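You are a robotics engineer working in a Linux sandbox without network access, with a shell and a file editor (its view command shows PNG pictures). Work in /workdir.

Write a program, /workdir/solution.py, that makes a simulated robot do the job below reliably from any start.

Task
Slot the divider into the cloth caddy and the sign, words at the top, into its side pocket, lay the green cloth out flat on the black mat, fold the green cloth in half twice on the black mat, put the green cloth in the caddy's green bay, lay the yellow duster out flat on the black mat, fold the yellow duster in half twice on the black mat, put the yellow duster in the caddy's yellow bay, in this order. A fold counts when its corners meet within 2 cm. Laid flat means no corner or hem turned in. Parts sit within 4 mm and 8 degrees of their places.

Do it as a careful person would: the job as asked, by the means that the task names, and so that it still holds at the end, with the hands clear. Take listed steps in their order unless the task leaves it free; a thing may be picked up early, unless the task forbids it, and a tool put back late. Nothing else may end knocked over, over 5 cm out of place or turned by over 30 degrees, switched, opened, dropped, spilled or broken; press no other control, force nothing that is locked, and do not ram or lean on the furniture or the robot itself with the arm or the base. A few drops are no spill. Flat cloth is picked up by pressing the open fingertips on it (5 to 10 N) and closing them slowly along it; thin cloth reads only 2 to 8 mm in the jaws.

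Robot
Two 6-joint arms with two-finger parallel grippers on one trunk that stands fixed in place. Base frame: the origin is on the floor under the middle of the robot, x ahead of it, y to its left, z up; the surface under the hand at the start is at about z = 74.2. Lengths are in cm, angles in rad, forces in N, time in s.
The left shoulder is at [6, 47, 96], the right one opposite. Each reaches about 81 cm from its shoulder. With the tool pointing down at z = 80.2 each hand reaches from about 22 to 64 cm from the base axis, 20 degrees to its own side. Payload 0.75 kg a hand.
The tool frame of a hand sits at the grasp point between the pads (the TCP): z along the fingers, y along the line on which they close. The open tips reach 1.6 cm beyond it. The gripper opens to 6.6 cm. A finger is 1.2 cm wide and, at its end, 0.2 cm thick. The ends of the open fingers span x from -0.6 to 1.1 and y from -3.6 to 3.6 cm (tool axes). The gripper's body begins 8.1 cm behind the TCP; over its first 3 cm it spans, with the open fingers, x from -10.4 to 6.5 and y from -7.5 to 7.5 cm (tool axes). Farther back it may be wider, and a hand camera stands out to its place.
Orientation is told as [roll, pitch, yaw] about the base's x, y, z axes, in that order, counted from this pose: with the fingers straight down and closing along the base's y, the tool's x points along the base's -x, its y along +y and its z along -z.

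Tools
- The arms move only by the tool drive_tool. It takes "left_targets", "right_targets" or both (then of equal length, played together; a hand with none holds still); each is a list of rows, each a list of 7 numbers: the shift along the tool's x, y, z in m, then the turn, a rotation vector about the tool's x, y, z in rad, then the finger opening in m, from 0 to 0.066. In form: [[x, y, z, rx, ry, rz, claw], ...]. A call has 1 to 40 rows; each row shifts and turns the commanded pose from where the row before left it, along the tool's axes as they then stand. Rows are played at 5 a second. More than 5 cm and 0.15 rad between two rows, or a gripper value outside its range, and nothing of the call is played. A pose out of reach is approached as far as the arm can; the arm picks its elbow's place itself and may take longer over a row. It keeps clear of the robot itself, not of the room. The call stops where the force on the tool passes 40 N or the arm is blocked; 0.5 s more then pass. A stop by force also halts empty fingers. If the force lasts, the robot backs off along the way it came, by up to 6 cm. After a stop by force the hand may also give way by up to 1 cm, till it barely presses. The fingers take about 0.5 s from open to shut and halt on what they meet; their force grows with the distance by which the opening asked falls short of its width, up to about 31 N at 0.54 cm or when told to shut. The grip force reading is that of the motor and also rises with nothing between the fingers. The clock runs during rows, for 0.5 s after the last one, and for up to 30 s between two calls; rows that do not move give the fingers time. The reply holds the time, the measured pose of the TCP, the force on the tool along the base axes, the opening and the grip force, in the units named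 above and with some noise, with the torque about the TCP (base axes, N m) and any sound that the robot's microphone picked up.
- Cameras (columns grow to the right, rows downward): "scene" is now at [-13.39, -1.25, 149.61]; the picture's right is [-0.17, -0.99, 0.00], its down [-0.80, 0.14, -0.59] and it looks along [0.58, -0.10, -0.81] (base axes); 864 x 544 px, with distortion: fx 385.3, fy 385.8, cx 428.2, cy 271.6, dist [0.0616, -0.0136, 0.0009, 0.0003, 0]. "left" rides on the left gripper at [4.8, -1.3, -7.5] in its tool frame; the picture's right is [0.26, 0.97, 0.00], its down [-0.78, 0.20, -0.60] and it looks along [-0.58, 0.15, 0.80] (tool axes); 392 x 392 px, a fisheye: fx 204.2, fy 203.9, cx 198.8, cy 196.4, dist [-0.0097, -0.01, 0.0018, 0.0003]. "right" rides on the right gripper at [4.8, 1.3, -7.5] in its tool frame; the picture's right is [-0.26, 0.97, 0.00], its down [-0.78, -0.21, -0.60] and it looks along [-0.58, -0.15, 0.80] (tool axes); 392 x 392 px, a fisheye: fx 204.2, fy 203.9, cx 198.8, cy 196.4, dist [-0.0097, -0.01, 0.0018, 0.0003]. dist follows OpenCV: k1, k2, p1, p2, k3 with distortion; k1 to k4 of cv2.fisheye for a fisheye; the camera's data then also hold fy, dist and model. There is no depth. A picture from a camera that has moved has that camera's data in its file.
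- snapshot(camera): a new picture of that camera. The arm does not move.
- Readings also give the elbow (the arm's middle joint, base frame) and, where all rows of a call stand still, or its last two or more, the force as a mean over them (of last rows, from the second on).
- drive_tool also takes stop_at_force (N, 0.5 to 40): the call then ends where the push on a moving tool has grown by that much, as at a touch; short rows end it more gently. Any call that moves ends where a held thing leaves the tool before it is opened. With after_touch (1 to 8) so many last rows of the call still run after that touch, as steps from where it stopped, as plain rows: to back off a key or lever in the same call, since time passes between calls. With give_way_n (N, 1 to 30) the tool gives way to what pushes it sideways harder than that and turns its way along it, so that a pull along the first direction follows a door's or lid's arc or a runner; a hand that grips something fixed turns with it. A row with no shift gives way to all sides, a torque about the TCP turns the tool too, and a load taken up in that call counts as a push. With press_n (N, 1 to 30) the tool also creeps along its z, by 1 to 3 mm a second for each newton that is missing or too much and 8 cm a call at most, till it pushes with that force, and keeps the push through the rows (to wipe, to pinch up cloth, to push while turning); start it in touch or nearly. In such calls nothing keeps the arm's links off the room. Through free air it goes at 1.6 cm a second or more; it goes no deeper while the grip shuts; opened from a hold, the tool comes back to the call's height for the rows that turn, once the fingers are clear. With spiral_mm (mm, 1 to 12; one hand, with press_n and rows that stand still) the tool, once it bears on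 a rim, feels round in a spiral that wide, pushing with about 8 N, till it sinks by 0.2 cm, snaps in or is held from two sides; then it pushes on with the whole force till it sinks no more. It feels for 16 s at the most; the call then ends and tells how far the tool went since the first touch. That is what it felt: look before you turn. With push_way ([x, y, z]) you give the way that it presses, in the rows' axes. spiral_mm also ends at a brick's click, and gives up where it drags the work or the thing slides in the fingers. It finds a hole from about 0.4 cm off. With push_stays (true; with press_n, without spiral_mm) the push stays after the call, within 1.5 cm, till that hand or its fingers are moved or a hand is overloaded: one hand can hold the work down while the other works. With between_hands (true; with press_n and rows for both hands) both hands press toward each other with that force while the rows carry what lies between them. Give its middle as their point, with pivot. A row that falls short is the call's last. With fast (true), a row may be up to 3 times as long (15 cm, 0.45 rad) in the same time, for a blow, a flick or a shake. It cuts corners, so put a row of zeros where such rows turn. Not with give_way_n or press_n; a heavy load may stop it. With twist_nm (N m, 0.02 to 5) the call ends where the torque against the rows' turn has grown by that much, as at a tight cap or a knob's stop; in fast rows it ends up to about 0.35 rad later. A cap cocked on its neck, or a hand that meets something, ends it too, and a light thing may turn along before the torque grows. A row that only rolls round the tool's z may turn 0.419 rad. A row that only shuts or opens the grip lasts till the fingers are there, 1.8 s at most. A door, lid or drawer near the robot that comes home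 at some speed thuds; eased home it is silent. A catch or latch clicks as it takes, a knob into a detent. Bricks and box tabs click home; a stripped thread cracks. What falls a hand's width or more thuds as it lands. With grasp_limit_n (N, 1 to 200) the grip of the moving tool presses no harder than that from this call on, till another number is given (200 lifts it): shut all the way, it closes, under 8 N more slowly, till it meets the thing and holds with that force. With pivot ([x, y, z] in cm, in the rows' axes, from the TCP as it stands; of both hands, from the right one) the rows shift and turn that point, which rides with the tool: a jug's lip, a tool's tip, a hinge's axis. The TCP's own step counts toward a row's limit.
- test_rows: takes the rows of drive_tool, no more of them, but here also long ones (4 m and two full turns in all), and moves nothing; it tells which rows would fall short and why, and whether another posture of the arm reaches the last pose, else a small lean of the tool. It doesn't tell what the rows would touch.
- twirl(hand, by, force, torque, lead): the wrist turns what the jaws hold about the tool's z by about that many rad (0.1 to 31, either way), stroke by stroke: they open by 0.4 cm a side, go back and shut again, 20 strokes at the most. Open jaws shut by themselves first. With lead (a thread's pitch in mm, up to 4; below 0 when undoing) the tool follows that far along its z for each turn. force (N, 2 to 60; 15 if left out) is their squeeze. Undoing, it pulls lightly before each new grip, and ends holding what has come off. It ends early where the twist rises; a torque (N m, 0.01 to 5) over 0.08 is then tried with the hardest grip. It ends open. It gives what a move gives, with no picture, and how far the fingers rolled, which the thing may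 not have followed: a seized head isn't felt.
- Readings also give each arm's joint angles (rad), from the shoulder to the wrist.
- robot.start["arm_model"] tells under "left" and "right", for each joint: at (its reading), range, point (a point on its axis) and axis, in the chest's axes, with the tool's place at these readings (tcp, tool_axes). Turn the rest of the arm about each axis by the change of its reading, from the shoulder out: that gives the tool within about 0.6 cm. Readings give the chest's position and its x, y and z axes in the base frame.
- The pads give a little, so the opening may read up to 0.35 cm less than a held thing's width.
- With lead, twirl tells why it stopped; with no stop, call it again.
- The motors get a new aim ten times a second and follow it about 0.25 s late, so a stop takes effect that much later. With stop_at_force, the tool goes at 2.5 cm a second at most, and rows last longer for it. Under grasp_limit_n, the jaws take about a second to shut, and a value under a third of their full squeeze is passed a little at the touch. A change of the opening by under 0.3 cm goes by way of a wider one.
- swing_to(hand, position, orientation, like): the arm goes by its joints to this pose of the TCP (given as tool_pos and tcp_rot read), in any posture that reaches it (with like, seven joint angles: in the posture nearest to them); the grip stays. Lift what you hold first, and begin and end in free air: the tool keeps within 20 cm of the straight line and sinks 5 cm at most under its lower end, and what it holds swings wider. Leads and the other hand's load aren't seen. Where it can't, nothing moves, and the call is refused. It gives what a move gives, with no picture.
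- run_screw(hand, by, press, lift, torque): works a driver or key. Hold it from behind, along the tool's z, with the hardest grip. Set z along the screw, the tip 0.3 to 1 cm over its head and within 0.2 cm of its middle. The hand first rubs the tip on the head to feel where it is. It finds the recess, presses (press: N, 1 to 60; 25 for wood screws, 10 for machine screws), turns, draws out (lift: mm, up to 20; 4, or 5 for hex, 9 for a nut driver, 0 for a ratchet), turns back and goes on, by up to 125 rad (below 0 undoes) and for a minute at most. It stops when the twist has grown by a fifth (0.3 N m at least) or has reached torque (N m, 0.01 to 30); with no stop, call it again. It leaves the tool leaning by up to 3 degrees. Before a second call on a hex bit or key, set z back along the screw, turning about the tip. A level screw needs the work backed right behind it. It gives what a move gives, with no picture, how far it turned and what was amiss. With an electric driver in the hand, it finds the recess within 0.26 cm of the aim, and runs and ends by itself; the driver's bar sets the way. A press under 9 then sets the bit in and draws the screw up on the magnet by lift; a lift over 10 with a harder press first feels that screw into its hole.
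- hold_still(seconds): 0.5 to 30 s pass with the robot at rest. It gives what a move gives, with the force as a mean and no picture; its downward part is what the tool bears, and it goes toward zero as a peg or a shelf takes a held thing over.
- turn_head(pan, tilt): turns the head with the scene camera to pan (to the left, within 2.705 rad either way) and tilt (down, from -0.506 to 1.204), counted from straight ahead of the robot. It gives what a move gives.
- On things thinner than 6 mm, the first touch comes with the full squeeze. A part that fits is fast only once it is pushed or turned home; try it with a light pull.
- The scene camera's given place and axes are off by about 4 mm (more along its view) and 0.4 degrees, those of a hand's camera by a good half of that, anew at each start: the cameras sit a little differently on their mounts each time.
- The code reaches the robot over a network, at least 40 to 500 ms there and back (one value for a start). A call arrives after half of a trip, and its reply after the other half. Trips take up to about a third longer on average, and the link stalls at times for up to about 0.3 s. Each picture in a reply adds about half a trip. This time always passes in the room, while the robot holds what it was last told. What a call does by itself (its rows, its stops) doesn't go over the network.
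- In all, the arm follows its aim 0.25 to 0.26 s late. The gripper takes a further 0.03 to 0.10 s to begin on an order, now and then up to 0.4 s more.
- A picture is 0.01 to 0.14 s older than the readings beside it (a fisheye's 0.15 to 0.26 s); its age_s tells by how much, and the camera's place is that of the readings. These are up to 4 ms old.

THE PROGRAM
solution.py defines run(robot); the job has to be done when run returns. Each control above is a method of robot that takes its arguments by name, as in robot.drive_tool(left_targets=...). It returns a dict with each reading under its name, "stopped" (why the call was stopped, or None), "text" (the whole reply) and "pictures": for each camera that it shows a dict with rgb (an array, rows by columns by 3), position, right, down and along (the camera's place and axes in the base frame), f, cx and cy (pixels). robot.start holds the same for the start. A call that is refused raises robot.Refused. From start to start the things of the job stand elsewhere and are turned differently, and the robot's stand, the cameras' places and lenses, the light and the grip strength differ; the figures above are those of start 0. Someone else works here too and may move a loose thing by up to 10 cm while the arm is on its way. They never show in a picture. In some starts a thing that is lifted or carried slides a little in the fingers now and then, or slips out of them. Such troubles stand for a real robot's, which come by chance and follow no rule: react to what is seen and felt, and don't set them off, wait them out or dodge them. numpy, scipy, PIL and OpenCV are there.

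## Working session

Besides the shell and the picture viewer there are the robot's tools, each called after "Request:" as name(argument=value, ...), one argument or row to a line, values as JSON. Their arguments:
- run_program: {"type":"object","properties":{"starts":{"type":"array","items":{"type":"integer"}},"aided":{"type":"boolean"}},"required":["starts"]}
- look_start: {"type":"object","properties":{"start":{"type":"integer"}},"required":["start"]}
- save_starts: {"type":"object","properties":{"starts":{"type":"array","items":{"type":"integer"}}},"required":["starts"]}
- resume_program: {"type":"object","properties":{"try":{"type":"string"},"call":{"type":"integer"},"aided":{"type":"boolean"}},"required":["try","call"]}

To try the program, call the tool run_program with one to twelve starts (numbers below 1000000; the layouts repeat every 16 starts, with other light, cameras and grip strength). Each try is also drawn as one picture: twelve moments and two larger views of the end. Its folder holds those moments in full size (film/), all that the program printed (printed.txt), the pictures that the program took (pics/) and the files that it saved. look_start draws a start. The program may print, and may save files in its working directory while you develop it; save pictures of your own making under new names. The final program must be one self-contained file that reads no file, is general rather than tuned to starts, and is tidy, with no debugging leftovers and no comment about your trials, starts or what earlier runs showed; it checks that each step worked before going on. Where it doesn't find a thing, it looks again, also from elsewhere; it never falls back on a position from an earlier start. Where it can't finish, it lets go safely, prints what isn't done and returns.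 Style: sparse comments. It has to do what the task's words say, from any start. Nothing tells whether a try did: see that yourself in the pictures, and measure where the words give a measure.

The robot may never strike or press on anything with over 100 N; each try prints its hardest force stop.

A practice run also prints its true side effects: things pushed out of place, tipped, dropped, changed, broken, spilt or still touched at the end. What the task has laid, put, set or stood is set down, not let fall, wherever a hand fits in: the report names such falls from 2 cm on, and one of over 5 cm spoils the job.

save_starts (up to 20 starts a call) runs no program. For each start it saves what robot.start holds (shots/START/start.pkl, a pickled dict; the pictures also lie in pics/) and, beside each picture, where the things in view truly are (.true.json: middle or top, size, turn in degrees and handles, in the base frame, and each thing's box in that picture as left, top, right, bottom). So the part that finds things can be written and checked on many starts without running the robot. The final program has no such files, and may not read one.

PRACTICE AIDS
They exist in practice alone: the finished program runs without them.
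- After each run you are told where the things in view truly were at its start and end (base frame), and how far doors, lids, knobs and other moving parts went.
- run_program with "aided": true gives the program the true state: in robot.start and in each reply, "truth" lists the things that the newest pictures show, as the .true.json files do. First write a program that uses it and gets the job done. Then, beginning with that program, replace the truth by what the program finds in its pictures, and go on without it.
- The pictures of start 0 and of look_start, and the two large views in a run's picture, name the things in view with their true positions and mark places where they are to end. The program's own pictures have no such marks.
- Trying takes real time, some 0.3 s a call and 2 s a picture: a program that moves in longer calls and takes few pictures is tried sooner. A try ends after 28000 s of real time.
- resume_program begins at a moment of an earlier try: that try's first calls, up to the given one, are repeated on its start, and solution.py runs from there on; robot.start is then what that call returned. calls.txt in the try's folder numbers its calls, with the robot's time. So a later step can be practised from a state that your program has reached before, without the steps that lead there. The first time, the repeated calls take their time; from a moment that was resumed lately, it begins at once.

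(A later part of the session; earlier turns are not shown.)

```bash
cd /workdir && cat dev/x8.py; python dev/x8.py 086 g; python dev/x8.py 086 y; cat dev/x7.py; python dev/x7.py 086 g;  python dev/x7.py 086 y
```

```text
import json,glob,sys,numpy as np
np.set_printoptions(precision=1,suppress=True,linewidth=220,floatmode='fixed',sign=' ')
col=sys.argv[2]; D=[]
xy=lambda f:max(np.linalg.norm((a-b)[:2]) for a in f for b in f)
for d in sorted(sum((glob.glob(f'runs/{r}_start*') for r in sys.argv[1].split(',')),[])):
    try: R=[json.loads(l) for l in open(d+'/rec.jsonl')]
    except: continue
    idx=None;S={}
    for i,r in enumerate(R):
        if r['colour']!=col or r['c'] is None: continue
        if r['tag']=='touch2':
            c=np.array(r['c']); left=np.argsort(-c[:,1])[:2]; right=np.argsort(-c[:,1])[2:]
            L=left[np.argsort(c[left,2])]; Rr=right[np.argsort(c[right,2])]; idx=[L[1],L[0],Rr[0],Rr[1]]
        S[r['tag']]=r
        if r['tag']=='stow' and idx is not None:
            g=lambda t:(np.array(S[t]['c'])[idx]-np.array(S[t]['c']).mean(0))[:,:2]
            print(d[-2:],r['n'],'tow',r['X'].get('tow'),'w',S['nip3']['w'][1],S['laid3']['w'][1],'nip',*(g('nip3')-g('f2h')),'| all',*(g('stow')-g('f2h')),'| rel',*(g('stow')-g('laid3'))[[0,3]],'XY %.1f %.1f'%(xy(g('f2h')),xy(g('stow'))),S['f2h']['box'],r['box'])
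            D.append([g('nip3')-g('f2h'),g('laid3')-g('nip3'),g('stow')-g('laid3'),g('stow')-g('f2h')])
for a,b in zip(np.median(D,0),np.std(D,0)): print(*a,' sd ',*b)
86 219 tow 14.5 w 0.92 0.78 nip [-0.0  0.1] [ 0.1 -0.0] [ 0.1 -0.1] [-0.1  0.1] | all [ 0.5  0.4] [-0.2 -0.1] [-0.4 -0.3] [ 0.0 -0.2] | rel [-0.0  0.0] [-0.0  0.1] XY 2.4 3.1 [14.9, 15.5] [15.0, 15.5]
86 352 tow 7.5 w 0.87 0.7 nip [-0.2  0.1] [ 0.0  0.0] [ 0.0 -0.1] [ 0.1 -0.1] | all [ 0.2  1.2] [-0.2 -0.2] [-0.1 -0.4] [ 0.3 -0.5] | rel [ 0.1  0.0] [-0.1  0.0] XY 3.8 5.4 [15.4, 15.8] [15.4, 17.9]
86 501 tow 11 w 0.95 0.76 nip [-0.1  0.1] [ 0.0 -0.0] [ 0.0 -0.0] [ 0.0 -0.0] | all [ 0.3  1.1] [-0.1 -0.4] [-0.1 -0.2] [-0.1 -0.5] | rel [ 0.0 -0.0] [-0.2  0.1] XY 3.0 4.2 [15.0, 15.6] [15.2, 17.3]
88 229 tow 11 w 0.76 0.59 nip [-0.2  0.1] [ 0.0 -0.1] [ 0.1 -0.1] [ 0.0  0.0] | all [-1.0  1.2] [ 0.4 -0.6] [ 0.9 -0.5] [-0.1 -0.1] | rel [-0.1 -0.0] [ 0.0 -0.0] XY 4.0 4.8 [15.4, 15.9] [15.5, 17.1]
88 370 tow 14.5 w 0.84 0.73 nip [-0.1  0.1] [ 0.0 -0.0] [ 0.0 -0.0] [ 0.1 -0.0] | all [ 0.3  0.2] [-0.1 -0.1] [-0.4  0.0] [ 0.2 -0.2] | rel [ 0.0 -0.1] [ 0.0  0.2] XY 2.3 2.9 [14.7, 15.5] [15.3, 15.7]
88 617 tow 7.5 w 0.86 0.74 nip [ 0.0  0.0] [ 0.0  0.0] [-0.1 -0.1] [ 0.1 -0.0] | all [ 0.7  0.6] [-0.2 -0.1] [-0.6 -0.2] [ 0.1 -0.5] | rel [ 0.0 -0.1] [-0.1  0.1] XY 2.2 3.6 [14.7, 15.5] [15.3, 15.7]
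90 569 tow 7.5 w 0.93 0.81 nip [ 0.0  0.0] [ 0.0  0.0] [ 0.0 -0.1] [-0.0  0.0] | all [ 0.0  0.2] [ 0.3  0.8] [-0.4 -0.5] [-0.1 -0.4] | rel [ 0.0  0.0] [ 0.0  0.0] XY 1.8 2.1 [15.0, 15.1] [15.0, 15.5]
94 226 tow 11 w 0.84 0.79 nip [-0.0  0.2] [-0.0 -0.0] [ 0.1 -0.0] [-0.0 -0.1] | all [ 0.1  0.8] [ 0.0 -0.4] [ 0.0 -0.1] [-0.1 -0.4] | rel [ 0.0  0.0] [ 0.0  0.0] XY 3.9 4.5 [15.3, 16.1] [15.5, 15.7]
94 376 tow 14.5 w 0.89 0.79 nip [-0.1  0.3] [ 0.1 -0.0] [ 0.1 -0.0] [-0.1 -0.2] | all [ 0.5  1.4] [-0.2 -0.2] [ 0.3  0.0] [-0.7 -1.2] | rel [ 0.0  0.0] [-0.1  0.0] XY 3.4 4.5 [14.7, 15.8] [15.7, 16.7]
94 513 tow 7.5 w 0.82 0.78 nip [ 0.0  0.1] [ 0.0 -0.1] [ 0.0 -0.1] [ 0.0  0.1] | all [ 0.5  0.7] [ 0.0  0.0] [-0.3 -0.1] [-0.3 -0.6] | rel [ 0.0  0.0] [ 0.0  0.0] XY 2.9 4.0 [15.0, 15.2] [15.4, 16.0]
96 199 tow 7.5 w 0.78 0.68 nip [-0.1  0.1] [-0.1  0.1] [ 0.1 -0.0] [ 0.0 -0.1] | all [ 0.3  1.1] [ 0.0 -0.2] [-0.2 -0.4] [-0.2 -0.6] | rel [ 0.0  0.0] [ 0.0  0.0] XY 4.3 5.7 [15.3, 16.0] [15.3, 17.0]
96 355 tow 11 w 0.88 0.82 nip [-0.1  0.1] [-0.0  0.0] [-0.0 -0.1] [ 0.2 -0.1] | all [ 0.8  0.7] [ 0.0  0.2] [-0.2 -0.3] [-0.7 -0.5] | rel [ 0.0 -0.0] [ 0.0  0.1] XY 3.0 4.3 [15.1, 16.1] [15.5, 16.3]
96 508 tow 14.5 w 0.92 0.82 nip [-0.0  0.0] [-0.0  0.0] [-0.0  0.0] [ 0.1 -0.1] | all [ 0.7  0.4] [-0.5 -0.0] [-0.3  0.1] [ 0.0 -0.5] | rel [ 0.0 -0.0] [ 0.0 -0.0] XY 2.8 3.8 [14.8, 15.5] [15.4, 16.0]
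[-0.1  0.1] [ 0.0 -0.0] [ 0.0 -0.1] [ 0.0 -0.0]  sd  [ 0.1  0.1] [ 0.0  0.0] [ 0.1  0.0] [ 0.1  0.1]
[ 0.4  0.7] [-0.1 -0.2] [-0.2 -0.1] [-0.1 -0.5]  sd  [ 0.4  0.3] [ 0.2  0.3] [ 0.3  0.2] [ 0.3  0.2]
[ 0.0  0.0] [ 0.0  0.0] [ 0.0  0.0] [ 0.0  0.0]  sd  [ 0.0  0.0] [ 0.0  0.0] [ 0.0  0.0] [ 0.1  0.1]
[ 0.3  0.7] [-0.1 -0.1] [-0.2 -0.2] [-0.1 -0.5]  sd  [ 0.5  0.4] [ 0.2  0.3] [ 0.4  0.2] [ 0.3  0.3]
87 231 tow 14.5 w 0.32 0.32 nip [-0.1  0.0] [ 0.0  0.0] [ 0.0  0.0] [ 0.1  0.0] | all [-0.0 -0.1] [ 0.2  0.2] [-0.2 -0.2] [-0.0  0.2] | rel [-0.1 -0.1] [-0.1  0.0] XY 0.7 1.1 [13.9, 14.3] [14.3, 14.5]
89 230 tow 11 w 0.36 0.34 nip [-0.0  0.0] [-0.0 -0.0] [-0.0  0.0] [ 0.1  0.0] | all [ 0.1  1.1] [ 0.1 -0.2] [-0.1 -0.4] [-0.0 -0.4] | rel [-0.0 -0.1] [-0.0  0.0] XY 2.0 3.5 [14.0, 14.7] [14.4, 15.5]
89 438 tow 14.5 w 0.82 0.25 nip [-0.1  0.1] [-0.1  0.0] [ 0.0  0.0] [ 0.0 -0.1] | all [ 4.3  2.3] [ 4.5  3.6] [-2.8 -2.0] [-6.1 -4.0] | rel [ 0.0 -0.0] [-0.1  0.1] XY 3.2 15.4 [14.5, 15.2] [18.4, 19.7]
89 639 tow 7.5 w 0.53 0.29 nip [-0.1  0.1] [ 0.0  0.2] [ 0.1  0.1] [ 0.0 -0.2] | all [ 0.1 -0.8] [ 0.0  1.2] [-0.5  0.8] [ 0.3 -1.1] | rel [ 0.0 -0.0] [ 0.0  0.1] XY 7.4 6.1 [15.0, 16.5] [15.9, 16.0]
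91 329 tow 7.5 w 0.65 0.29 nip [-0.1 -0.1] [-0.1  0.1] [ 0.0  0.0] [ 0.2 -0.1] | all [ 0.6  0.8] [-0.4 -0.9] [ 0.4  1.2] [-0.5 -1.2] | rel [ 0.0  0.0] [ 0.0  0.0] XY 4.8 7.2 [14.2, 16.6] [15.9, 16.8]
91 602 tow 11 w 0.34 0.32 nip [ 0.0  0.1] [ 0.0  0.0] [ 0.0 -0.2] [ 0.0  0.1] | all [ 0.6  1.1] [ 0.2  0.7] [-0.7 -1.2] [-0.3 -0.5] | rel [ 0.0 -0.0] [ 0.0  0.1] XY 2.6 5.2 [14.8, 14.9] [14.6, 16.2]
97 225 tow 7.5 w 0.87 0.71 nip [ 0.0 -0.0] [ 0.0  0.1] [ 0.0 -0.0] [ 0.0 -0.0] | all [ 3.3  2.6] [ 3.0  3.6] [-2.7 -2.3] [-3.6 -3.8] | rel [-0.1 -0.1] [ 0.0  0.0] XY 1.9 9.9 [14.0, 15.0] [18.5, 19.3]
97 418 tow 11 w 0.84 0.25 nip [-0.2  0.0] [-0.1  0.0] [ 0.1 -0.2] [ 0.1  0.1] | all [ 4.1  3.2] [ 3.9  3.2] [-3.6 -2.4] [-4.3 -4.0] | rel [ 0.1  0.0] [-0.1  0.1] XY 2.6 12.0 [15.0, 15.0] [16.3, 22.6]
97 569 tow 14.5 w 0.34 0.25 nip [-0.1 -0.1] [-0.1  0.0] [ 0.0 -0.1] [ 0.1  0.1] | all [ 2.8  0.5] [ 2.3  1.0] [-2.6 -1.1] [-2.5 -0.3] | rel [ 0.1 -0.0] [-0.0  0.1] XY 1.1 5.9 [13.8, 14.5] [14.2, 15.7]
[-0.1  0.0] [-0.0  0.0] [ 0.0  0.0] [ 0.1  0.0]  sd  [ 0.0  0.1] [ 0.0  0.1] [ 0.1  0.1] [ 0.1  0.1]
[ 0.7  1.0] [ 0.2  1.0] [-0.7 -1.0] [-0.7 -1.0]  sd  [ 1.7  1.2] [ 1.8  1.6] [ 1.4  1.2] [ 2.2  1.6]
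[ 0.0 -0.0] [ 0.0 -0.0] [ 0.0  0.0] [-0.0  0.1]  sd  [ 0.1  0.0] [ 0.1  0.0] [ 0.1  0.0] [ 0.0  0.0]
[ 0.6  1.1] [ 0.2  1.0] [-0.7 -1.1] [-0.5 -1.1]  sd  [ 1.7  1.2] [ 1.8  1.6] [ 1.4  1.2] [ 2.2  1.6]
import json,glob,sys,numpy as np
np.set_printoptions(precision=1,suppress=True,linewidth=220,floatmode='fixed',sign=' ')
col=sys.argv[2]
for d in sorted(sum((glob.glob(f'runs/{r}_start*') for r in sys.argv[1].split(',')),[])):
    try: R=[json.loads(l) for l in open(d+'/rec.jsonl')]
    except: continue
    for i,r in enumerate(R):
        if r['tag']!='touch2' or r['colour']!=col: continue
        S={}
        for q in R[i:]:
            if q['tag'] in S or (q['tag'] in('nip1','touch2') and S): break
            if q['c'] is not None: S[q['tag']]=q
        if 'f2' not in S or 'laid2' not in S: continue
        c=np.array(S['touch2']['c']); left=np.argsort(-c[:,1])[:2]; right=np.argsort(-c[:,1])[2:]
        L=left[np.argsort(c[left,2])]; Rr=right[np.argsort(c[right,2])]
        idx=[L[0],L[1],Rr[0],Rr[1]]   # left-bottom,left-top,right-bottom,right-top
        t=np.array(S['touch2']['tips'])
        f=np.array(S['f2']['c'])[idx]; tl=np.array(S['laid2']['tips'])
        c=c[idx]
        xy=lambda f:max(np.linalg.norm((a-b)[:2]) for a in f for b in f)
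        print(d[-2:],r['n'],'in%.1f F%d/%d'%(r['X']['inset'],r['X']['force'],r['X']['farforce']),'w',np.array(S['nip2']['w']).round(2).tolist(),'f1',(c[1]-c[0])[:2],(c[3]-c[2])[:2],'|', *[(q-f.mean(0))[:2] for q in f],'z',f[:,2]-74.2,'XY%.1f'%xy(f))
86 185 in2.0 F19/24 w [1.02, 1.03] f1 [-0.5  0.1] [-0.2  0.3] | [-0.7 -1.1] [ 0.7  0.7] [-0.8 -0.4] [ 0.8  0.8] z [ 0.6  0.3  1.4  2.4] XY2.4
86 318 in1.2 F19/15 w [0.8, 1.07] f1 [-0.5 -0.1] [-0.2  0.1] | [-0.6 -0.2] [ 1.0  1.7] [-0.8 -1.7] [ 0.5  0.1] z [ 0.8  0.3  1.4  2.2] XY3.8
86 467 in2.0 F24/15 w [1.38, 0.89] f1 [-0.3  0.0] [-0.4  0.0] | [-0.8 -0.4] [ 1.2  1.2] [-1.0 -0.8] [ 0.6 -0.1] z [ 1.0  0.6  1.5  1.8] XY3.0
88 195 in1.2 F24/15 w [0.55, 0.84] f1 [-0.5 -0.3] [ 0.1  0.0] | [-0.7 -0.4] [ 1.5  1.7] [-1.2 -1.2] [ 0.3 -0.1] z [ 0.3  0.8  0.9  1.5] XY4.0
88 336 in2.0 F19/15 w [0.78, 0.88] f1 [-0.3  0.0] [-0.2  0.2] | [-0.6 -0.4] [ 0.8  0.7] [-0.9 -0.8] [ 0.6  0.5] z [ 1.1  0.3  1.8  1.7] XY2.3
88 579 in1.2 F24/24 w [0.76, 0.91] f1 [-0.5  0.2] [-0.3  0.2] | [-0.4 -0.1] [ 0.5  0.8] [-0.7 -1.0] [ 0.6  0.3] z [ 0.4  0.3  1.8  1.4] XY2.2
90 533 in2.0 F24/15 w [0.84, 1.2] f1 [-0.9 -0.7] [-0.5  0.8] | [-0.1 -0.0] [-0.4 -0.0] [-0.6 -0.4] [ 1.0  0.5] z [ 0.3  0.8  1.8  2.0] XY1.8
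94 186 in2.0 F24/24 w [0.73, 1.0] f1 [ 0.0 -0.2] [-0.2 -0.2] | [-0.7 -0.5] [ 1.8  0.9] [-1.3 -1.4] [ 0.2  0.9] z [ 0.3  0.8  0.9  2.3] XY3.9
94 340 in1.2 F24/15 w [0.32, 0.89] f1 [-0.3 -0.4] [ 0.7 -0.2] | [-0.4 -0.4] [ 1.5  0.9] [-1.2 -1.1] [ 0.3  0.6] z [ 0.3  0.4  0.9  2.0] XY3.4
94 479 in2.0 F19/15 w [0.81, 1.27] f1 [-1.0 -1.0] [-0.5 -0.4] | [-0.6 -0.8] [ 1.5  0.8] [-0.7 -1.1] [-0.1  0.9] z [ 0.3  0.9  1.6  1.9] XY2.9
96 166 in1.2 F19/15 w [0.75, 0.85] f1 [-0.3 -0.3] [-0.4 -0.1] | [-0.3  0.1] [ 1.8  1.1] [-1.4 -1.6] [-0.2  0.3] z [ 0.6  0.9  0.6  1.9] XY4.3
96 320 in2.0 F24/15 w [0.65, 0.95] f1 [-0.5 -1.4] [ 2.4 -1.4] | [-1.7 -0.2] [ 1.0  1.1] [ 0.5  0.2] [ 0.2 -1.2] z [ 0.9  0.3  1.4  2.3] XY3.0
96 474 in1.2 F19/24 w [0.85, 0.85] f1 [ 0.1 -0.2] [-0.3  0.2] | [ 0.1  0.0] [ 1.0  0.8] [-1.1 -1.1] [ 0.0  0.3] z [ 0.9  0.3  1.0  1.7] XY2.8
87 179 in2.0 F19/24 w [0.94, 0.73] f1 [-0.4 -0.3] [ 0.7  0.3] | [ 0.2  0.2] [-0.2 -0.1] [-0.4  0.0] [ 0.3 -0.2] z [ 0.2  0.1  0.3  1.1] XY0.7
87 338 in1.2 F19/15 w [0.53, 0.32] f1 [ 0.1 -0.4] [ 1.2 -1.6] | [-0.6 -2.6] [ 0.4 -1.1] [ 0.7  2.4] [-0.5  1.4] z [ 0.1  0.1  0.1  0.7] XY5.2
89 179 in1.2 F24/15 w [0.34, 0.33] f1 [ 0.1 -0.3] [ 1.2  0.3] | [-0.2  0.2] [ 0.6  0.6] [-0.5  0.0] [ 0.1 -0.8] z [ 0.1  0.1  0.7  1.5] XY1.5
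89 386 in2.0 F19/15 w [0.68, 0.83] f1 [ 0.1 -0.8] [ 0.1 -0.5] | [-0.4  0.5] [ 1.9  1.0] [-0.7 -0.7] [-0.8 -0.6] z [ 0.8  0.8  0.3  1.1] XY3.1
89 603 in1.2 F24/24 w [0.35, 0.97] f1 [-1.0 -0.1] [-2.9 -0.1] | [-1.2 -1.8] [ 1.9  3.1] [-0.9 -3.6] [ 0.1  2.2] z [ 0.5  0.3  0.1  0.6] XY7.4
91 173 in2.0 F24/15 w [0.78, 0.46] f1 [ 0.2  0.8] [-2.8  1.0] | [ 1.5  1.9] [ 1.5  1.9] [-2.4 -4.3] [-0.6  0.6] z [ 0.3  0.1  0.1  0.5] XY7.3
91 295 in2.0 F24/15 w [0.34, 0.38] f1 [ 0.9 -0.3] [ 2.4 -1.0] | [ 0.8  0.7] [ 1.1  0.9] [ 0.2  1.2] [-2.2 -2.8] z [ 1.0  0.9  0.6  0.1] XY4.8
91 551 in1.2 F19/24 w [0.32, 0.87] f1 [-0.2 -1.3] [-0.9  1.0] | [-0.8  0.6] [ 1.3  0.8] [-0.4 -0.8] [-0.0 -0.5] z [ 1.0  0.8  1.0  1.1] XY2.3
97 191 in1.2 F19/15 w [0.71, 0.31] f1 [ 0.1  0.1] [ 0.5  0.9] | [-0.1  0.0] [ 0.7  0.4] [-1.0 -0.5] [ 0.5 -0.1] z [ 0.7  0.2  0.1  0.8] XY1.9
97 380 in2.0 F24/15 w [0.31, 0.9] f1 [ 0.3  0.4] [ 0.7  1.4] | [ 0.0  0.7] [ 0.3  1.0] [-1.3 -1.0] [ 1.0 -0.6] z [ 1.2  1.0  0.1  0.5] XY2.6
97 535 in1.2 F19/24 w [0.31, 0.43] f1 [ 0.1  0.0] [-0.2 -0.4] | [-0.3  0.3] [ 0.2  0.4] [ 0.1 -0.1] [ 0.0 -0.7] z [ 0.9  0.7  0.9  1.5] XY1.1
99 481 in2.0 F19/15 w [0.7, 0.94] f1 [ 0.1  1.0] [ 0.1  1.0] | [ 0.8  1.0] [ 0.6  1.4] [-1.6 -1.2] [ 0.2 -1.1] z [ 0.3  0.1  0.6  0.7] XY3.4
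```

```bash
cd /workdir && cat dev/x10.py; cat dev/r.sh; cat dev/ed.py; cat dev/mm.py; ls runs | tail -20
```

```text
import json,glob,sys,numpy as np
np.set_printoptions(precision=1,suppress=True,linewidth=220,floatmode='fixed',sign=' ')
col=sys.argv[2]
for d in sorted(sum((glob.glob(f'runs/{r}_start*') for r in sys.argv[1].split(',')),[])):
    try: R=[json.loads(l) for l in open(d+'/rec.jsonl')]
    except: continue
    for i,r in enumerate(R):
        if r['tag']!='nip1' or r['colour']!=col or i+2>=len(R) or R[i+2]['tag']!='f1' or R[i+1]['c'] is None or r['c'] is None: continue
        c=np.array(R[i-1]['c']); l=np.argsort(-c[:,1]); L=l[:2][np.argsort(c[l[:2],0])]; Rr=l[2:][np.argsort(c[l[2:],0])]
        n=np.array(r['c']); t=np.array(r['tips']); f=np.array(R[i+2]['c']); la=np.array(R[i+1]['c']); s=d[-2:]+' %3d'%r['n']
        for k,(a,b) in enumerate((L,Rr)):
            u=(c[b]-c[a])[:2]; u/=np.linalg.norm(u)
            s+=' | w%.2f>%.2f tip-mid %4.1f gath %4.1f %4.1f nipasym %4.1f laid %s f1 %s'%(r['w'][k],R[i+1]['w'][k],(t[k]-(c[a]+c[b])/2)[:2]@u,(n[a]-c[a])[:2]@u,(c[b]-n[b])[:2]@u,np.linalg.norm(n[b]-t[k])-np.linalg.norm(n[a]-t[k]),(la[a]-la[b])[:2],(f[a]-f[b]))
        print(s)
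cd /workdir; N=${1:-$(ls runs | tail -1 | cut -c1-3)}
for r in runs/${N}_*; do echo "== ${r#runs/} seat-tries $(grep -c SEAT $r/log.txt) looks $(grep -c ^LOOK $r/log.txt) alerts $(grep -c '^   !' $r/log.txt)"; grep "^M \|Error\|Trouble:" $r/log.txt | sed 's/^M //; s/  */ /g; s/\[ /[/g; s/ \]/]/g' | cut -c1-170; done
def _p(f): return f if f.startswith('/') else '/workdir/'+f if '/' in f else '/workdir/src/'+f
def sub(f,a,b):
    f=_p(f); s=open(f).read(); assert s.count(a)==1,(f,a,s.count(a)); open(f,'w').write(s.replace(a,b))
def between(f,a,b,new):
    f=_p(f); s=open(f).read(); i=s.index(a); j=s.index(b,i) if b else len(s); open(f,'w').write(s[:i]+new+s[j:])
import sys,glob,re,os,cv2,numpy as np
runs,pat,cols,scale=sys.argv[1].split(','),sys.argv[2],int(sys.argv[3]),float(sys.argv[4])
only=sys.argv[5].split(',') if len(sys.argv)>5 else None
fs=[f for r in runs for d in sorted(glob.glob(f'/workdir/runs/{r}_*')) if not only or d.split('start')[1] in only for f in sorted(glob.glob(d+'/d*.png'),key=lambda f:[int(x) for x in re.findall(r'\d+',os.path.basename(f))[:2]]) if re.search(pat,os.path.basename(f))]
S=int(320*scale); rows=-(-len(fs)//cols); out=np.zeros((max(rows,1)*S,cols*S,3),np.uint8)
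for k,f in enumerate(fs):
    im=cv2.imread(f); s=S/max(im.shape[:2]); im=cv2.resize(im,None,fx=s,fy=s,interpolation=cv2.INTER_AREA if s<1 else cv2.INTER_CUBIC)[:S,:S].copy()
    cv2.putText(im,f.split('/')[3].split('start')[1]+' '+re.sub(r'_\d+_',' ',os.path.basename(f)[1:-4]),(2,12),0,0.42,(255,0,255),1)
    out[k//cols*S:k//cols*S+im.shape[0],k%cols*S:k%cols*S+im.shape[1]]=im
cv2.imwrite('/workdir/v/a.png',out); print(len(fs))
079_start68
080_start68
081_start60
082_start68
083_start60
084_start68
085_start60
086_start86
086_start87
086_start88
086_start89
086_start90
086_start91
086_start92
086_start93
086_start94
086_start96
086_start97
086_start99
087_start86
```

```bash
cd /workdir && ls -lt --time-style=+%H:%M dev dev/old | head -90; ls runs | cut -c1-3 | uniq -c | tr '\n' ' '
```

```text
dev:
total 632
-rw-r--r-- 1 agent agent   1169 06:22 t_r.py
-rw-r--r-- 1 agent agent   1091 06:18 x10.py
-rw-r--r-- 1 agent agent    622 06:17 flats.py
-rw-r--r-- 1 agent agent     15 06:09 resume.txt
-rw-r--r-- 1 agent agent      0 06:09 queue.txt
-rw-r--r-- 1 agent agent    784 05:57 x9.py
-rw-r--r-- 1 agent agent   1990 05:57 p_z.py
-rw-r--r-- 1 agent agent   1294 05:54 x8.py
-rw-r--r-- 1 agent agent   1316 05:52 x7.py
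-rw-r--r-- 1 agent agent    593 04:58 p_k.py
-rw-r--r-- 1 agent agent   7764 04:58 dbg.py
-rw-r--r-- 1 agent agent    818 04:57 x6.py
-rw-r--r-- 1 agent agent   1683 04:51 mock.py
-rw-r--r-- 1 agent agent   1094 04:50 t_m.py
drwxr-xr-x 6 agent agent   4096 04:50 old
-rw-r--r-- 1 agent agent    977 04:44 mm.py
-rw-r--r-- 1 agent agent    531 04:16 t_n.py
-rw-r--r-- 1 agent agent    658 03:53 t_w.py
-rw-r--r-- 1 agent agent   3129 03:53 p_y.py
-rw-r--r-- 1 agent agent   1690 03:52 t_x.py
-rw-r--r-- 1 agent agent   5488 03:50 p_w.py
-rw-r--r-- 1 agent agent    889 03:37 x5.py
-rw-r--r-- 1 agent agent   2501 03:22 p_v.py
-rw-r--r-- 1 agent agent   3576 03:08 p_u.py
-rw-r--r-- 1 agent agent    879 03:08 t_u.py
-rw-r--r-- 1 agent agent   1351 02:45 f3.py
-rw-r--r-- 1 agent agent   3046 02:38 p_t.py
-rw-r--r-- 1 agent agent   2892 02:24 p_o.py
-rw-r--r-- 1 agent agent    308 02:20 q.sh
-rw-r--r-- 1 agent agent   3033 02:20 p_c.py
-rw-r--r-- 1 agent agent   1167 02:13 f2.py
-rw-r--r-- 1 agent agent   4877 02:01 p_s.py
-rw-r--r-- 1 agent agent   1154 01:58 t_s2.py
-rw-r--r-- 1 agent agent    424 01:58 t_s.py
-rw-r--r-- 1 agent agent    195 01:06 p_x.py
-rw-r--r-- 1 agent agent    191 01:06 p_h.py
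-rw-r--r-- 1 agent agent    352 01:05 ed.py
-rw-r--r-- 1 agent agent    332 00:41 p_r.py
-rw-r--r-- 1 agent agent   1302 00:40 t_c.py
-rw-r--r-- 1 agent agent   2606 00:40 t_f2.py
-rw-r--r-- 1 agent agent    462 00:37 t_f.py
-rw-r--r-- 1 agent agent    369 00:32 t_q.py
-rw-r--r-- 1 agent agent   1077 00:32 t_bar3.py
-rw-r--r-- 1 agent agent   1273 00:05 p_e.py
-rw-r--r-- 1 agent agent    649 00:04 t_k.py
-rw-r--r-- 1 agent agent    698 23:32 t_bar2.py
-rw-r--r-- 1 agent agent    847 23:31 t_bar.py
-rw-r--r-- 1 agent agent   1028 23:30 looks.py
-rw-r--r-- 1 agent agent    572 21:06 t_edge.py
-rw-r--r-- 1 agent agent    450 20:57 e.py
-rw-r--r-- 1 agent agent   4906 20:57 x4.py
-rw-r--r-- 1 agent agent    822 20:46 t12.py
-rw-r--r-- 1 agent agent   7898 20:40 x3.py
-rw-r--r-- 1 agent agent   1081 19:37 lint.py
-rw-r--r-- 1 agent agent    318 19:36 r.sh
-rw-r--r-- 1 agent agent   1025 19:29 t11.py
-rw-r--r-- 1 agent agent    288 19:25 p_plates.py
-rw-r--r-- 1 agent agent    139 19:17 s.sh
-rw-r--r-- 1 agent agent   2688 19:07 x2.py
-rw-r--r-- 1 agent agent   1467 18:24 t10.py
-rw-r--r-- 1 agent agent    530 18:19 t9.py
-rw-r--r-- 1 agent agent   3755 18:14 x.py
-rw-r--r-- 1 agent agent    702 17:51 m.py
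-rw-r--r-- 1 agent agent    618 17:43 p_look.py
-rw-r--r-- 1 agent agent    944 17:37 t8.py
-rw-r--r-- 1 agent agent    569 17:32 p_play.py
-rw-r--r-- 1 agent agent    863 17:32 t7.py
-rw-r--r-- 1 agent agent   1665 17:29 p_contact.py
-rw-r--r-- 1 agent agent   3044 17:25 t6.py
-rw-r--r-- 1 agent agent   2693 17:24 t5.py
-rw-r--r-- 1 agent agent 317292 17:24 calib.pkl
-rw-r--r-- 1 agent agent   2614 17:23 t4.py
-rw-r--r-- 1 agent agent   2151 17:20 p_calib.py
-rw-r--r-- 1 agent agent   1773 17:19 t3.py
-rw-r--r-- 1 agent agent    374 17:18 t2.py
-rw-r--r-- 1 agent agent   1253 17:17 t1.py
-rw-r--r-- 1 agent agent   1056 17:17 util.py

dev/old:
total 152
drwxr-xr-x 2 agent agent  4096 04:50 src_0440
drwxr-xr-x 2 agent agent  4096 04:15 src_0415
drwxr-xr-x 2 agent agent  4096 01:05 src_0110
drwxr-xr-x 2 agent agent  4096 00:05 src_0024
-rw-r--r-- 1 agent agent  6664 23:34 i_fold2.py
-rw-r--r-- 1 agent agent  9765 23:34 h_spread2.py
-rw-r--r-- 1 agent agent 14374 23:34 g_hands2.py
-rw-r--r-- 1 agent agent  7423 21:12 i_fold.py
      1 002       1 003       4 004       2 005       2 006       6 007       2 008       3 009       1 010       1 011       1 012       1 013       1 014       1 015       1 016       1 017       6 018       1 019       1 020       1 021       1 022      12 023      10 024      10 025       1 026       1 027       1 028       1 029       1 030       1 031       1 032       1 033      12 034       1 035      12 036       1 037       1 038       1 039       1 040       1 041       1 042       1 043       1 044       1 045       1 046       1 047       1 048       1 049      12 050       1 051       1 052       1 053       1 054       1 055       1 056       1 057       1 058       1 059       1 060       1 061       1 062       1 063       1 064       1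 065       1 066       1 067       1 068       1 069       1 070       1 071       1 072       1 073       1 074       1 075       1 076       1 077       1 078       1 079       1 080       1 081       1 082       1 083       1 084       1 085      12 086       1 087 
```

```bash
cd /workdir && cat dev/old/i_fold.py; cat dev/p_c.py; cat dev/p_o.py
```

```text
class Folder:
    """Folds a flat cloth towards the robot, then across, and lays it in its bay."""

    def __init__(self, spreader):
        self.spreader, self.hands, self.world, self.rig = spreader, spreader.hands, spreader.world, spreader.rig
        self.colour, self.side = spreader.colour, spreader.side

    def targets(self, expected):
        """The outline while the cloth is held, and its corners near the expected places."""
        outline = self.hands.outline(self.colour)
        corners = [outline and outline.corner_near(xy, 4.0) for xy in expected]
        P('   targets',expected,[c and c.xy for c in corners])
        return outline, corners if all(corners) else None

    def arc(self, arm, end, facing, height):
        """The way of a held hem over the cloth, ending above end."""
        here = arm.goal
        forward = unit(end - here.tip[:2])
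        cant = -0.45 * np.sign(forward @ left_of(heading(facing)))
        turning = wrap(facing - here.facing)
        return [arm.reaching(at(here.tip[:2] + (end - here.tip[:2]) * share, SURFACE + z), here.facing + turning * share, 0.1,
                             cant * tilt, grip=0.0, slack=1.0)
                for share, z, tilt in ((0.25, 0.85 * height, 0.2), (0.55, height, 0.6), (0.8, 0.75 * height, 0.9), (0.97, 3.5, 1))]

    def lay_down(self, ends, height):
        rig = self.rig
        poses = {arm: tips_at(at(end, SURFACE + height), arm.goal.axes, 0.0) for arm, end in ends.items()}
        rig.move(poses, 6, rest=1)
        rig.settle(*poses, within=0.12, rounds=3, weights=(1, 1, 0.5))
        P('   laid',[(a.pose.tip-p.tip,a.width) for a,p in poses.items()])
        self.release(poses)

    def release(self, poses, opening=3.0):
        """Opens the hands without lowering a fingertip and draws them back along the fingers."""
        paths = {}
        for arm, pose in poses.items():
            opened = pose.raised(0.15 + abs(pose.axes[2, 1]) * opening / 2, opening)
            paths[arm] = [opened, opened.shifted(-3 * pose.axes[:, 2]), opened.shifted(-4 * pose.axes[:, 2] + 2.5 * UP, opening + 1.5)]
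        self.rig.move(paths, 8, grip_speed=4)
        self.hands.held.clear()

    def fold_towards(self, outline, corners):
        hands, rig = self.hands, self.rig
        near_right, far_right, far_left, near_left = corners
        pinches = self.spreader.hem_pinches(outline, far_right, far_left)
        if not pinches or not hands.take(pinches, outline, self.colour):
            return False
        drag = -2.0 * pinches[0].inward
        outline, targets = self.targets([near_left.xy + drag, near_right.xy + drag])
        if not targets:
            return False
        across = unit(targets[0].xy - targets[1].xy)
        forward, ends, paths = left_of(across), {}, {}
        for pinch, source, target in zip(pinches, (far_left, far_right), targets):
            arm, hem = pinch.arm, unit(far_left.xy - far_right.xy)
            spot = pinch.spot - source.xy
            ends[arm] = target.xy + across * (spot @ hem) - forward * (spot @ left_of(hem))
            paths[arm] = self.arc(arm, ends[arm], wrap(angle_of(across) + angle_of(hem) - pinch.pose.facing), 8.5)
        rig.move(paths, 12, rest=1)
        if not hands.still_held():
            return False
        for arm, target in zip(rig.arms, targets):
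            shift = hands.locate(arm, outline, self.colour, target.xy)
            ends[arm] = ends[arm] + (0 if shift is None else shift)
        self.lay_down(ends, 1.1)
        for a in rig.arms: DBG_hand(self,a,'f1'+a.name)
        return True

    def box(self, outline):
        """The corners nearest to those of the outline's bounding box, anticlockwise from the near right one."""
        points = cv2.boxPoints(cv2.minAreaRect(outline.points.astype(np.float32)))
        corners = [outline.corner_near(p, 4.0) for p in sorted(points, key=lambda p: angle_of(p - outline.centre))]
        return corners if all(corners) else None

    def fold_across(self, outline):
        hands, rig = self.hands, self.rig
        corners = self.box(outline)
        if not corners:
            return False
        for arm in sorted(rig.arms, key=lambda a: -a.side * outline.centre[1]):
            source, target = ([c.xy for c in pair] for pair in (corners[:2], corners[:1:-1])[::-int(arm.side)])
            hem = unit(source[1] - source[0])
            pinches = hands.pinches(arm, outline, source[0], hem, -arm.side * left_of(hem), (X.off,), (0,), X.bite, X.bite + 1.8, 0.5)
            if pinches:
                break
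        else:
            return False
        pinch = pinches[0]
        if not hands.take([pinch], outline, self.colour):
            return False
        spot = pinch.spot - source[0]
        pull = 0.0
        while pull < 6 and not arm.reaches(tips_at(at(target[0] + X.off * hem - (4 + pull) * pinch.inward, SURFACE + 3), hand_axes(0, 0.1, 0.2 * arm.side)), slack=1):
            pull += 1.0
        if pull:
            rig.move({arm: arm.goal.shifted(at(-pull * pinch.inward, 0.0))}, 6)
        outline, targets = self.targets([xy - (1.2 + pull) * pinch.inward for xy in target])
        if not targets:
            return False
        edge = unit(targets[1].xy - targets[0].xy)
        forward = -arm.side * left_of(edge)
        end = targets[0].xy + edge * (spot @ hem) - forward * (spot @ pinch.inward)
        P('   pull',pull,'end',end,spot)
        rig.move({arm: self.arc(arm, end, wrap(angle_of(edge) + angle_of(hem) - pinch.pose.facing), X.h)}, 12, rest=1)
        if not hands.still_held():
            return False
        view = self.world.close_up(arm, learn=False)
        DBG_aim(view,end,outline,0*end); P('   own',view.fitted,view.tool.twist_to(arm.pose)[:3])
        self.lay_down({arm: end + view.tool.twist_to(arm.pose)[:2]}, 1.6)
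        DBG_hand(self,arm,'f2'+arm.name)
        return -int(arm.side)

    def stow(self, outline, side):
        """side is 1 if the loose corners lie on the left."""
        hands, rig, arm = self.hands, self.rig, self.rig.right
        corners = self.box(outline)
        if not corners:
            return False
        a, b = [corners[3].xy, corners[0].xy][::side]
        hem = unit(b - a)
        pinches = hands.pinches(arm, outline, a, hem, side * left_of(hem), (X.soff,), (0,), X.sbite, X.sbite + 1.8, X.step)
        if not pinches or not hands.take(pinches[:1], outline, self.colour):
            return False
        pinch, here = pinches[0], arm.goal
        bay = self.world.caddy @ Pose([BAY_OFFSET[self.colour], 0, TRAY_FLOOR])
        facing = wrap(pinch.pose.facing + bay.yaw - np.pi / 2 - angle_of(pinch.inward))
        length = self.side / 2 - X.sbite - 0.1
        aside = side * (norm(b - a) / 2 - X.soff)
        lift = [arm.reaching(here.tip + at(pinch.inward * d, z), here.facing, 0.1, grip=0.0) for d, z in ((3, 6), (7, 12), (8, 18))]
        way = [arm.reaching(bay @ [aside, y - self.side / 4 - 0.6, z], facing, 0.1, grip=0.0)
               for y, z in ((1.0, 21), (0.5, length + 2.5), (0.4 * length, 0.85 * length), (0.8 * length, 0.5 * length), (length, 1.6))]
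        rig.move({arm: lift + way[:1]}, 12, rest=3)
        DBG_state(self,'hang')
        if not hands.still_held():
            return False
        rig.move({arm: way[1:]}, 8, rest=1)
        DBG_hand(self,arm,'in')
        self.release({arm: arm.goal})
        DBG_hand(self,arm,'stow')
        return True
X.cl=0.6; X.cr=0.45; X.inset=2.5; X.way=[(1.4,0.7,5),(2.3,1.8,5),(2.3,1.8,0)]; X.wayr=None; X.v=3; X.push=4; X.eng=0.6
def shot(f,arm,tag):
    v=f.world.view(arm.name); c=v.project(arm.read.tip).astype(int); save(tag+arm.name[0],cv2.resize(v.rgb[c[1]-70:c[1]+90,c[0]-80:c[0]+80][::-1,::-1],(320,320),interpolation=cv2.INTER_CUBIC))
@guarded
def run(robot):
    variant(); f=restore(); TOP[0]=f; h=f.hands; colour=f.colour; rig=f.rig
    o=h.look(colour,0.15+f.thickness); c=my_corners(f.world,colour)
    box=f.box(o); k=np.argsort(-c[:,1]); n=2 if o.area<500 else 1
    if n==1: k=np.argsort(c[:,0])[:2]; k=k[np.argsort(-c[k,1])]
    idx={rig.left:sorted(k[:n],key=lambda i:c[i,2]),rig.right:sorted(k[n:2*n],key=lambda i:c[i,2])}
    a,b=c[idx[rig.left][0]],c[idx[rig.right][0]]; along=unit((a-b)[:2]); inward=-left_of(along)
    base={}; axes={}
    for arm,q,cant in ((rig.left,a,X.cl),(rig.right,b,X.cr)):
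        yaw=angle_of(-arm.side*along); axes[arm]=hand_axes(yaw,0.0,cant_towards(inward,yaw,cant))
        base[arm]=at(o.rim(q[:2]-arm.side*X.inset*along,inward),SURFACE)
        P('M  rim',arm.name,(base[arm][:2]-q[:2])@inward)
    def pose(arm,u,z,g):
        y=axes[arm][:,1]*np.sign(axes[arm][:2,1]@inward)
        return tips_at(base[arm]+at(u*inward,z)+y*g/2,axes[arm],g)
    def outer(arm):
        p=arm.pose; y=p.axes[:,1]*np.sign(p.axes[:2,1]@inward); t=p.tip-y*arm.width/2-base[arm]
        return np.round([t[:2]@inward,t[2]],1).tolist()
    def note(tag):
        f.world.overview(); f.world.last=None; c=my_corners(f.world,colour)
        P('M ',tag,[(arm.name[0],outer(arm),arm.width,[np.round([(c[i]-base[arm])[:2]@inward,c[i,2]-SURFACE],1).tolist() for i in idx[arm]]) for arm in rig.arms])
    g=X.way[0][2]
    h.hover({arm:pose(arm,-1.5,5,g) for arm in rig.arms})
    for arm in rig.arms:
        v=f.world.close_up(arm,learn=False); own=v.tool.twist_to(arm.pose); base[arm]=base[arm]+own[:3]*[1,1,0]
    rig.move({arm:pose(arm,-1.5,1.2,g) for arm in rig.arms},8,rest=1); rig.settle(*rig.arms)
    rig.move({arm:pose(arm,-1.5,-0.3,g) for arm in rig.arms},4); note('down')
    start={a:a.aim.raised(a.read.pos[2]-a.aim.pos[2]) for a in rig.arms}; go={a:0.0 for a in rig.arms}
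    for it in range(4):
        need={a:X.eng-outer(a)[0] for a in rig.arms}
        if max(need.values())<0.25: break
        rows={}
        for a,p in start.items():
            d=max(need[a],0)*(need[a]>0.25)
            rows[a]=[Pose(p.pos+at(inward*(go[a]+d*k),0.0),p.axes,g,X.push) for k in np.r_[0,np.linspace(0,1,6),1]]; go[a]+=d
        rig.play(rows); note('slide'); P('M    F',[a.force for a in rig.arms],go.values())
    [shot(f,arm,'s0') for arm in rig.arms]
    for j,(wl,wr) in enumerate(zip(X.way,X.wayr or X.way)):
        r=rig.move({rig.left:pose(rig.left,*wl),rig.right:pose(rig.right,*wr)},X.v,grip_speed=4,rest=1); note('s%d'%(j+1))
        [shot(f,arm,'s%d'%(j+1)) for arm in rig.arms]
    rig.move({arm:arm.goal.raised(4,0.0) for arm in rig.arms},6); note('up'); [shot(f,arm,'up') for arm in rig.arms]
X.b=2.7; X.g=4.0; X.c0=0.0; X.force=10; X.inset=7; X.c1=0.3; X.anchor=1; X.over=0.5; X.drag=4; X.apex=9; X.z=1.5; X.lean=0.1
def zs(f,tag):
    f.world.overview(); f.world.last=None; c=my_corners(f.world,f.colour); a=f.rig.right
    P('M  ',tag,ROBOT[0].n,'w',a.width,np.round(c[f.order]-[0,0,74.2],1).tolist(),'tip',np.round(a.pose.tip-[0,0,74.2],1).tolist()); return c[f.order]
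def shot(f,arm,tag):
    v=f.world.view(arm.name); c=v.project(arm.read.tip).astype(int); save('s_'+tag,cv2.resize(v.rgb[c[1]-150:c[1]+130,c[0]-140:c[0]+140][::-1,::-1],(320,320),interpolation=cv2.INTER_CUBIC))
def head(f,tag):
    v=f.world.overview(); f.world.last=None; c=v.project(np.array([38,-6,76.])).astype(int); save('s_'+tag,cv2.resize(v.rgb[c[1]-100:c[1]+70,c[0]-85:c[0]+85],(320,320),interpolation=cv2.INTER_CUBIC))
def fold_o(self,outline):
    hands,rig=self.hands,self.rig; t=self.thickness; arm=rig.right
    c=my_corners(self.world,self.colour); k=np.argsort(-c[:,1]); self.order=sorted(k[:2],key=lambda i:c[i,2])+sorted(k[2:],key=lambda i:-c[i,2])
    corners=self.box(outline); inward=unit(corners[2]-corners[3]); inward*=np.sign(inward[1]); along=-left_of(inward)
    rim=outline.rim(corners[3 if corners[3][1]<corners[2][1] else 2]+X.inset*along,inward)
    tip=at(rim+(X.b-X.g/2)*inward,SURFACE)
    pose=next(hands.fitting(arm,tip,angle_of(along),X.g,X.c0))[1]; p=Pinch(arm,pose,rim,9,along)
    c0=zs(self,'start')
    hands.reach_for([p],outline,self.colour,True); shot(self,arm,'touch')
    hands.grasped([p],hands.rub([arm],np.r_[np.linspace(X.g,0,int(2*X.g)+2),0,0],X.force,{arm:at(-inward,0.0)*X.anchor/2})); shot(self,arm,'nip'); zs(self,'nip')
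    yaw=angle_of(along); here=arm.goal.tip[:2]
    def P_(xy,z,cant,lean=X.lean): return arm.reaching(at(xy,SURFACE+z),yaw,lean,cant,0.0)
    hands.carry({arm:[P_(here,5,0.2),P_(here-inward*(X.drag+0.5),6,0.3)]},8,rest=1); head(self,'drag'); c=zs(self,'drag')
    here=arm.goal.tip[:2]; end=c[:2,:2].mean(0)+X.inset*along-inward*(X.b-X.over)
    way=end-here
    hands.carry({arm:[P_(here+s*way,z*X.apex,cant) for s,z,cant in ((0.2,0.85,0.2),(0.45,1,0),(0.7,0.9,-X.c1))]},12,rest=1); head(self,'top'); zs(self,'top')
    hands.carry({arm:[P_(here+0.9*way,0.55*X.apex,-X.c1),P_(end,X.z+3*t+0.5,-X.c1),P_(end,X.z+3*t,-X.c1)]},10,rest=1); rig.settle(arm); shot(self,arm,'over'); head(self,'over'); zs(self,'over')
    hands.held.clear(); g=arm.goal; y=g.axes[:,1]*np.sign(g.axes[:2,1]@inward)
    o=g.opened(3.0).shifted(at(inward,0.0)*1.0); rig.move({arm:o},8,grip_speed=5); shot(self,arm,'open'); zs(self,'open')
    rig.move({arm:o.shifted(-5*g.axes[:,2],4.5)},8); shot(self,arm,'up'); zs(self,'up')
@guarded
def run(robot):
    variant(); f=restore(); TOP[0]=f; h=f.hands; colour=f.colour
    o=h.look(colour,0.15+f.thickness); measure(f,'f1',o)
    fold_o(f,o)
    o=h.look(colour,0.15+2*f.thickness); measure(f,'f2',o); head(f,'end')
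```

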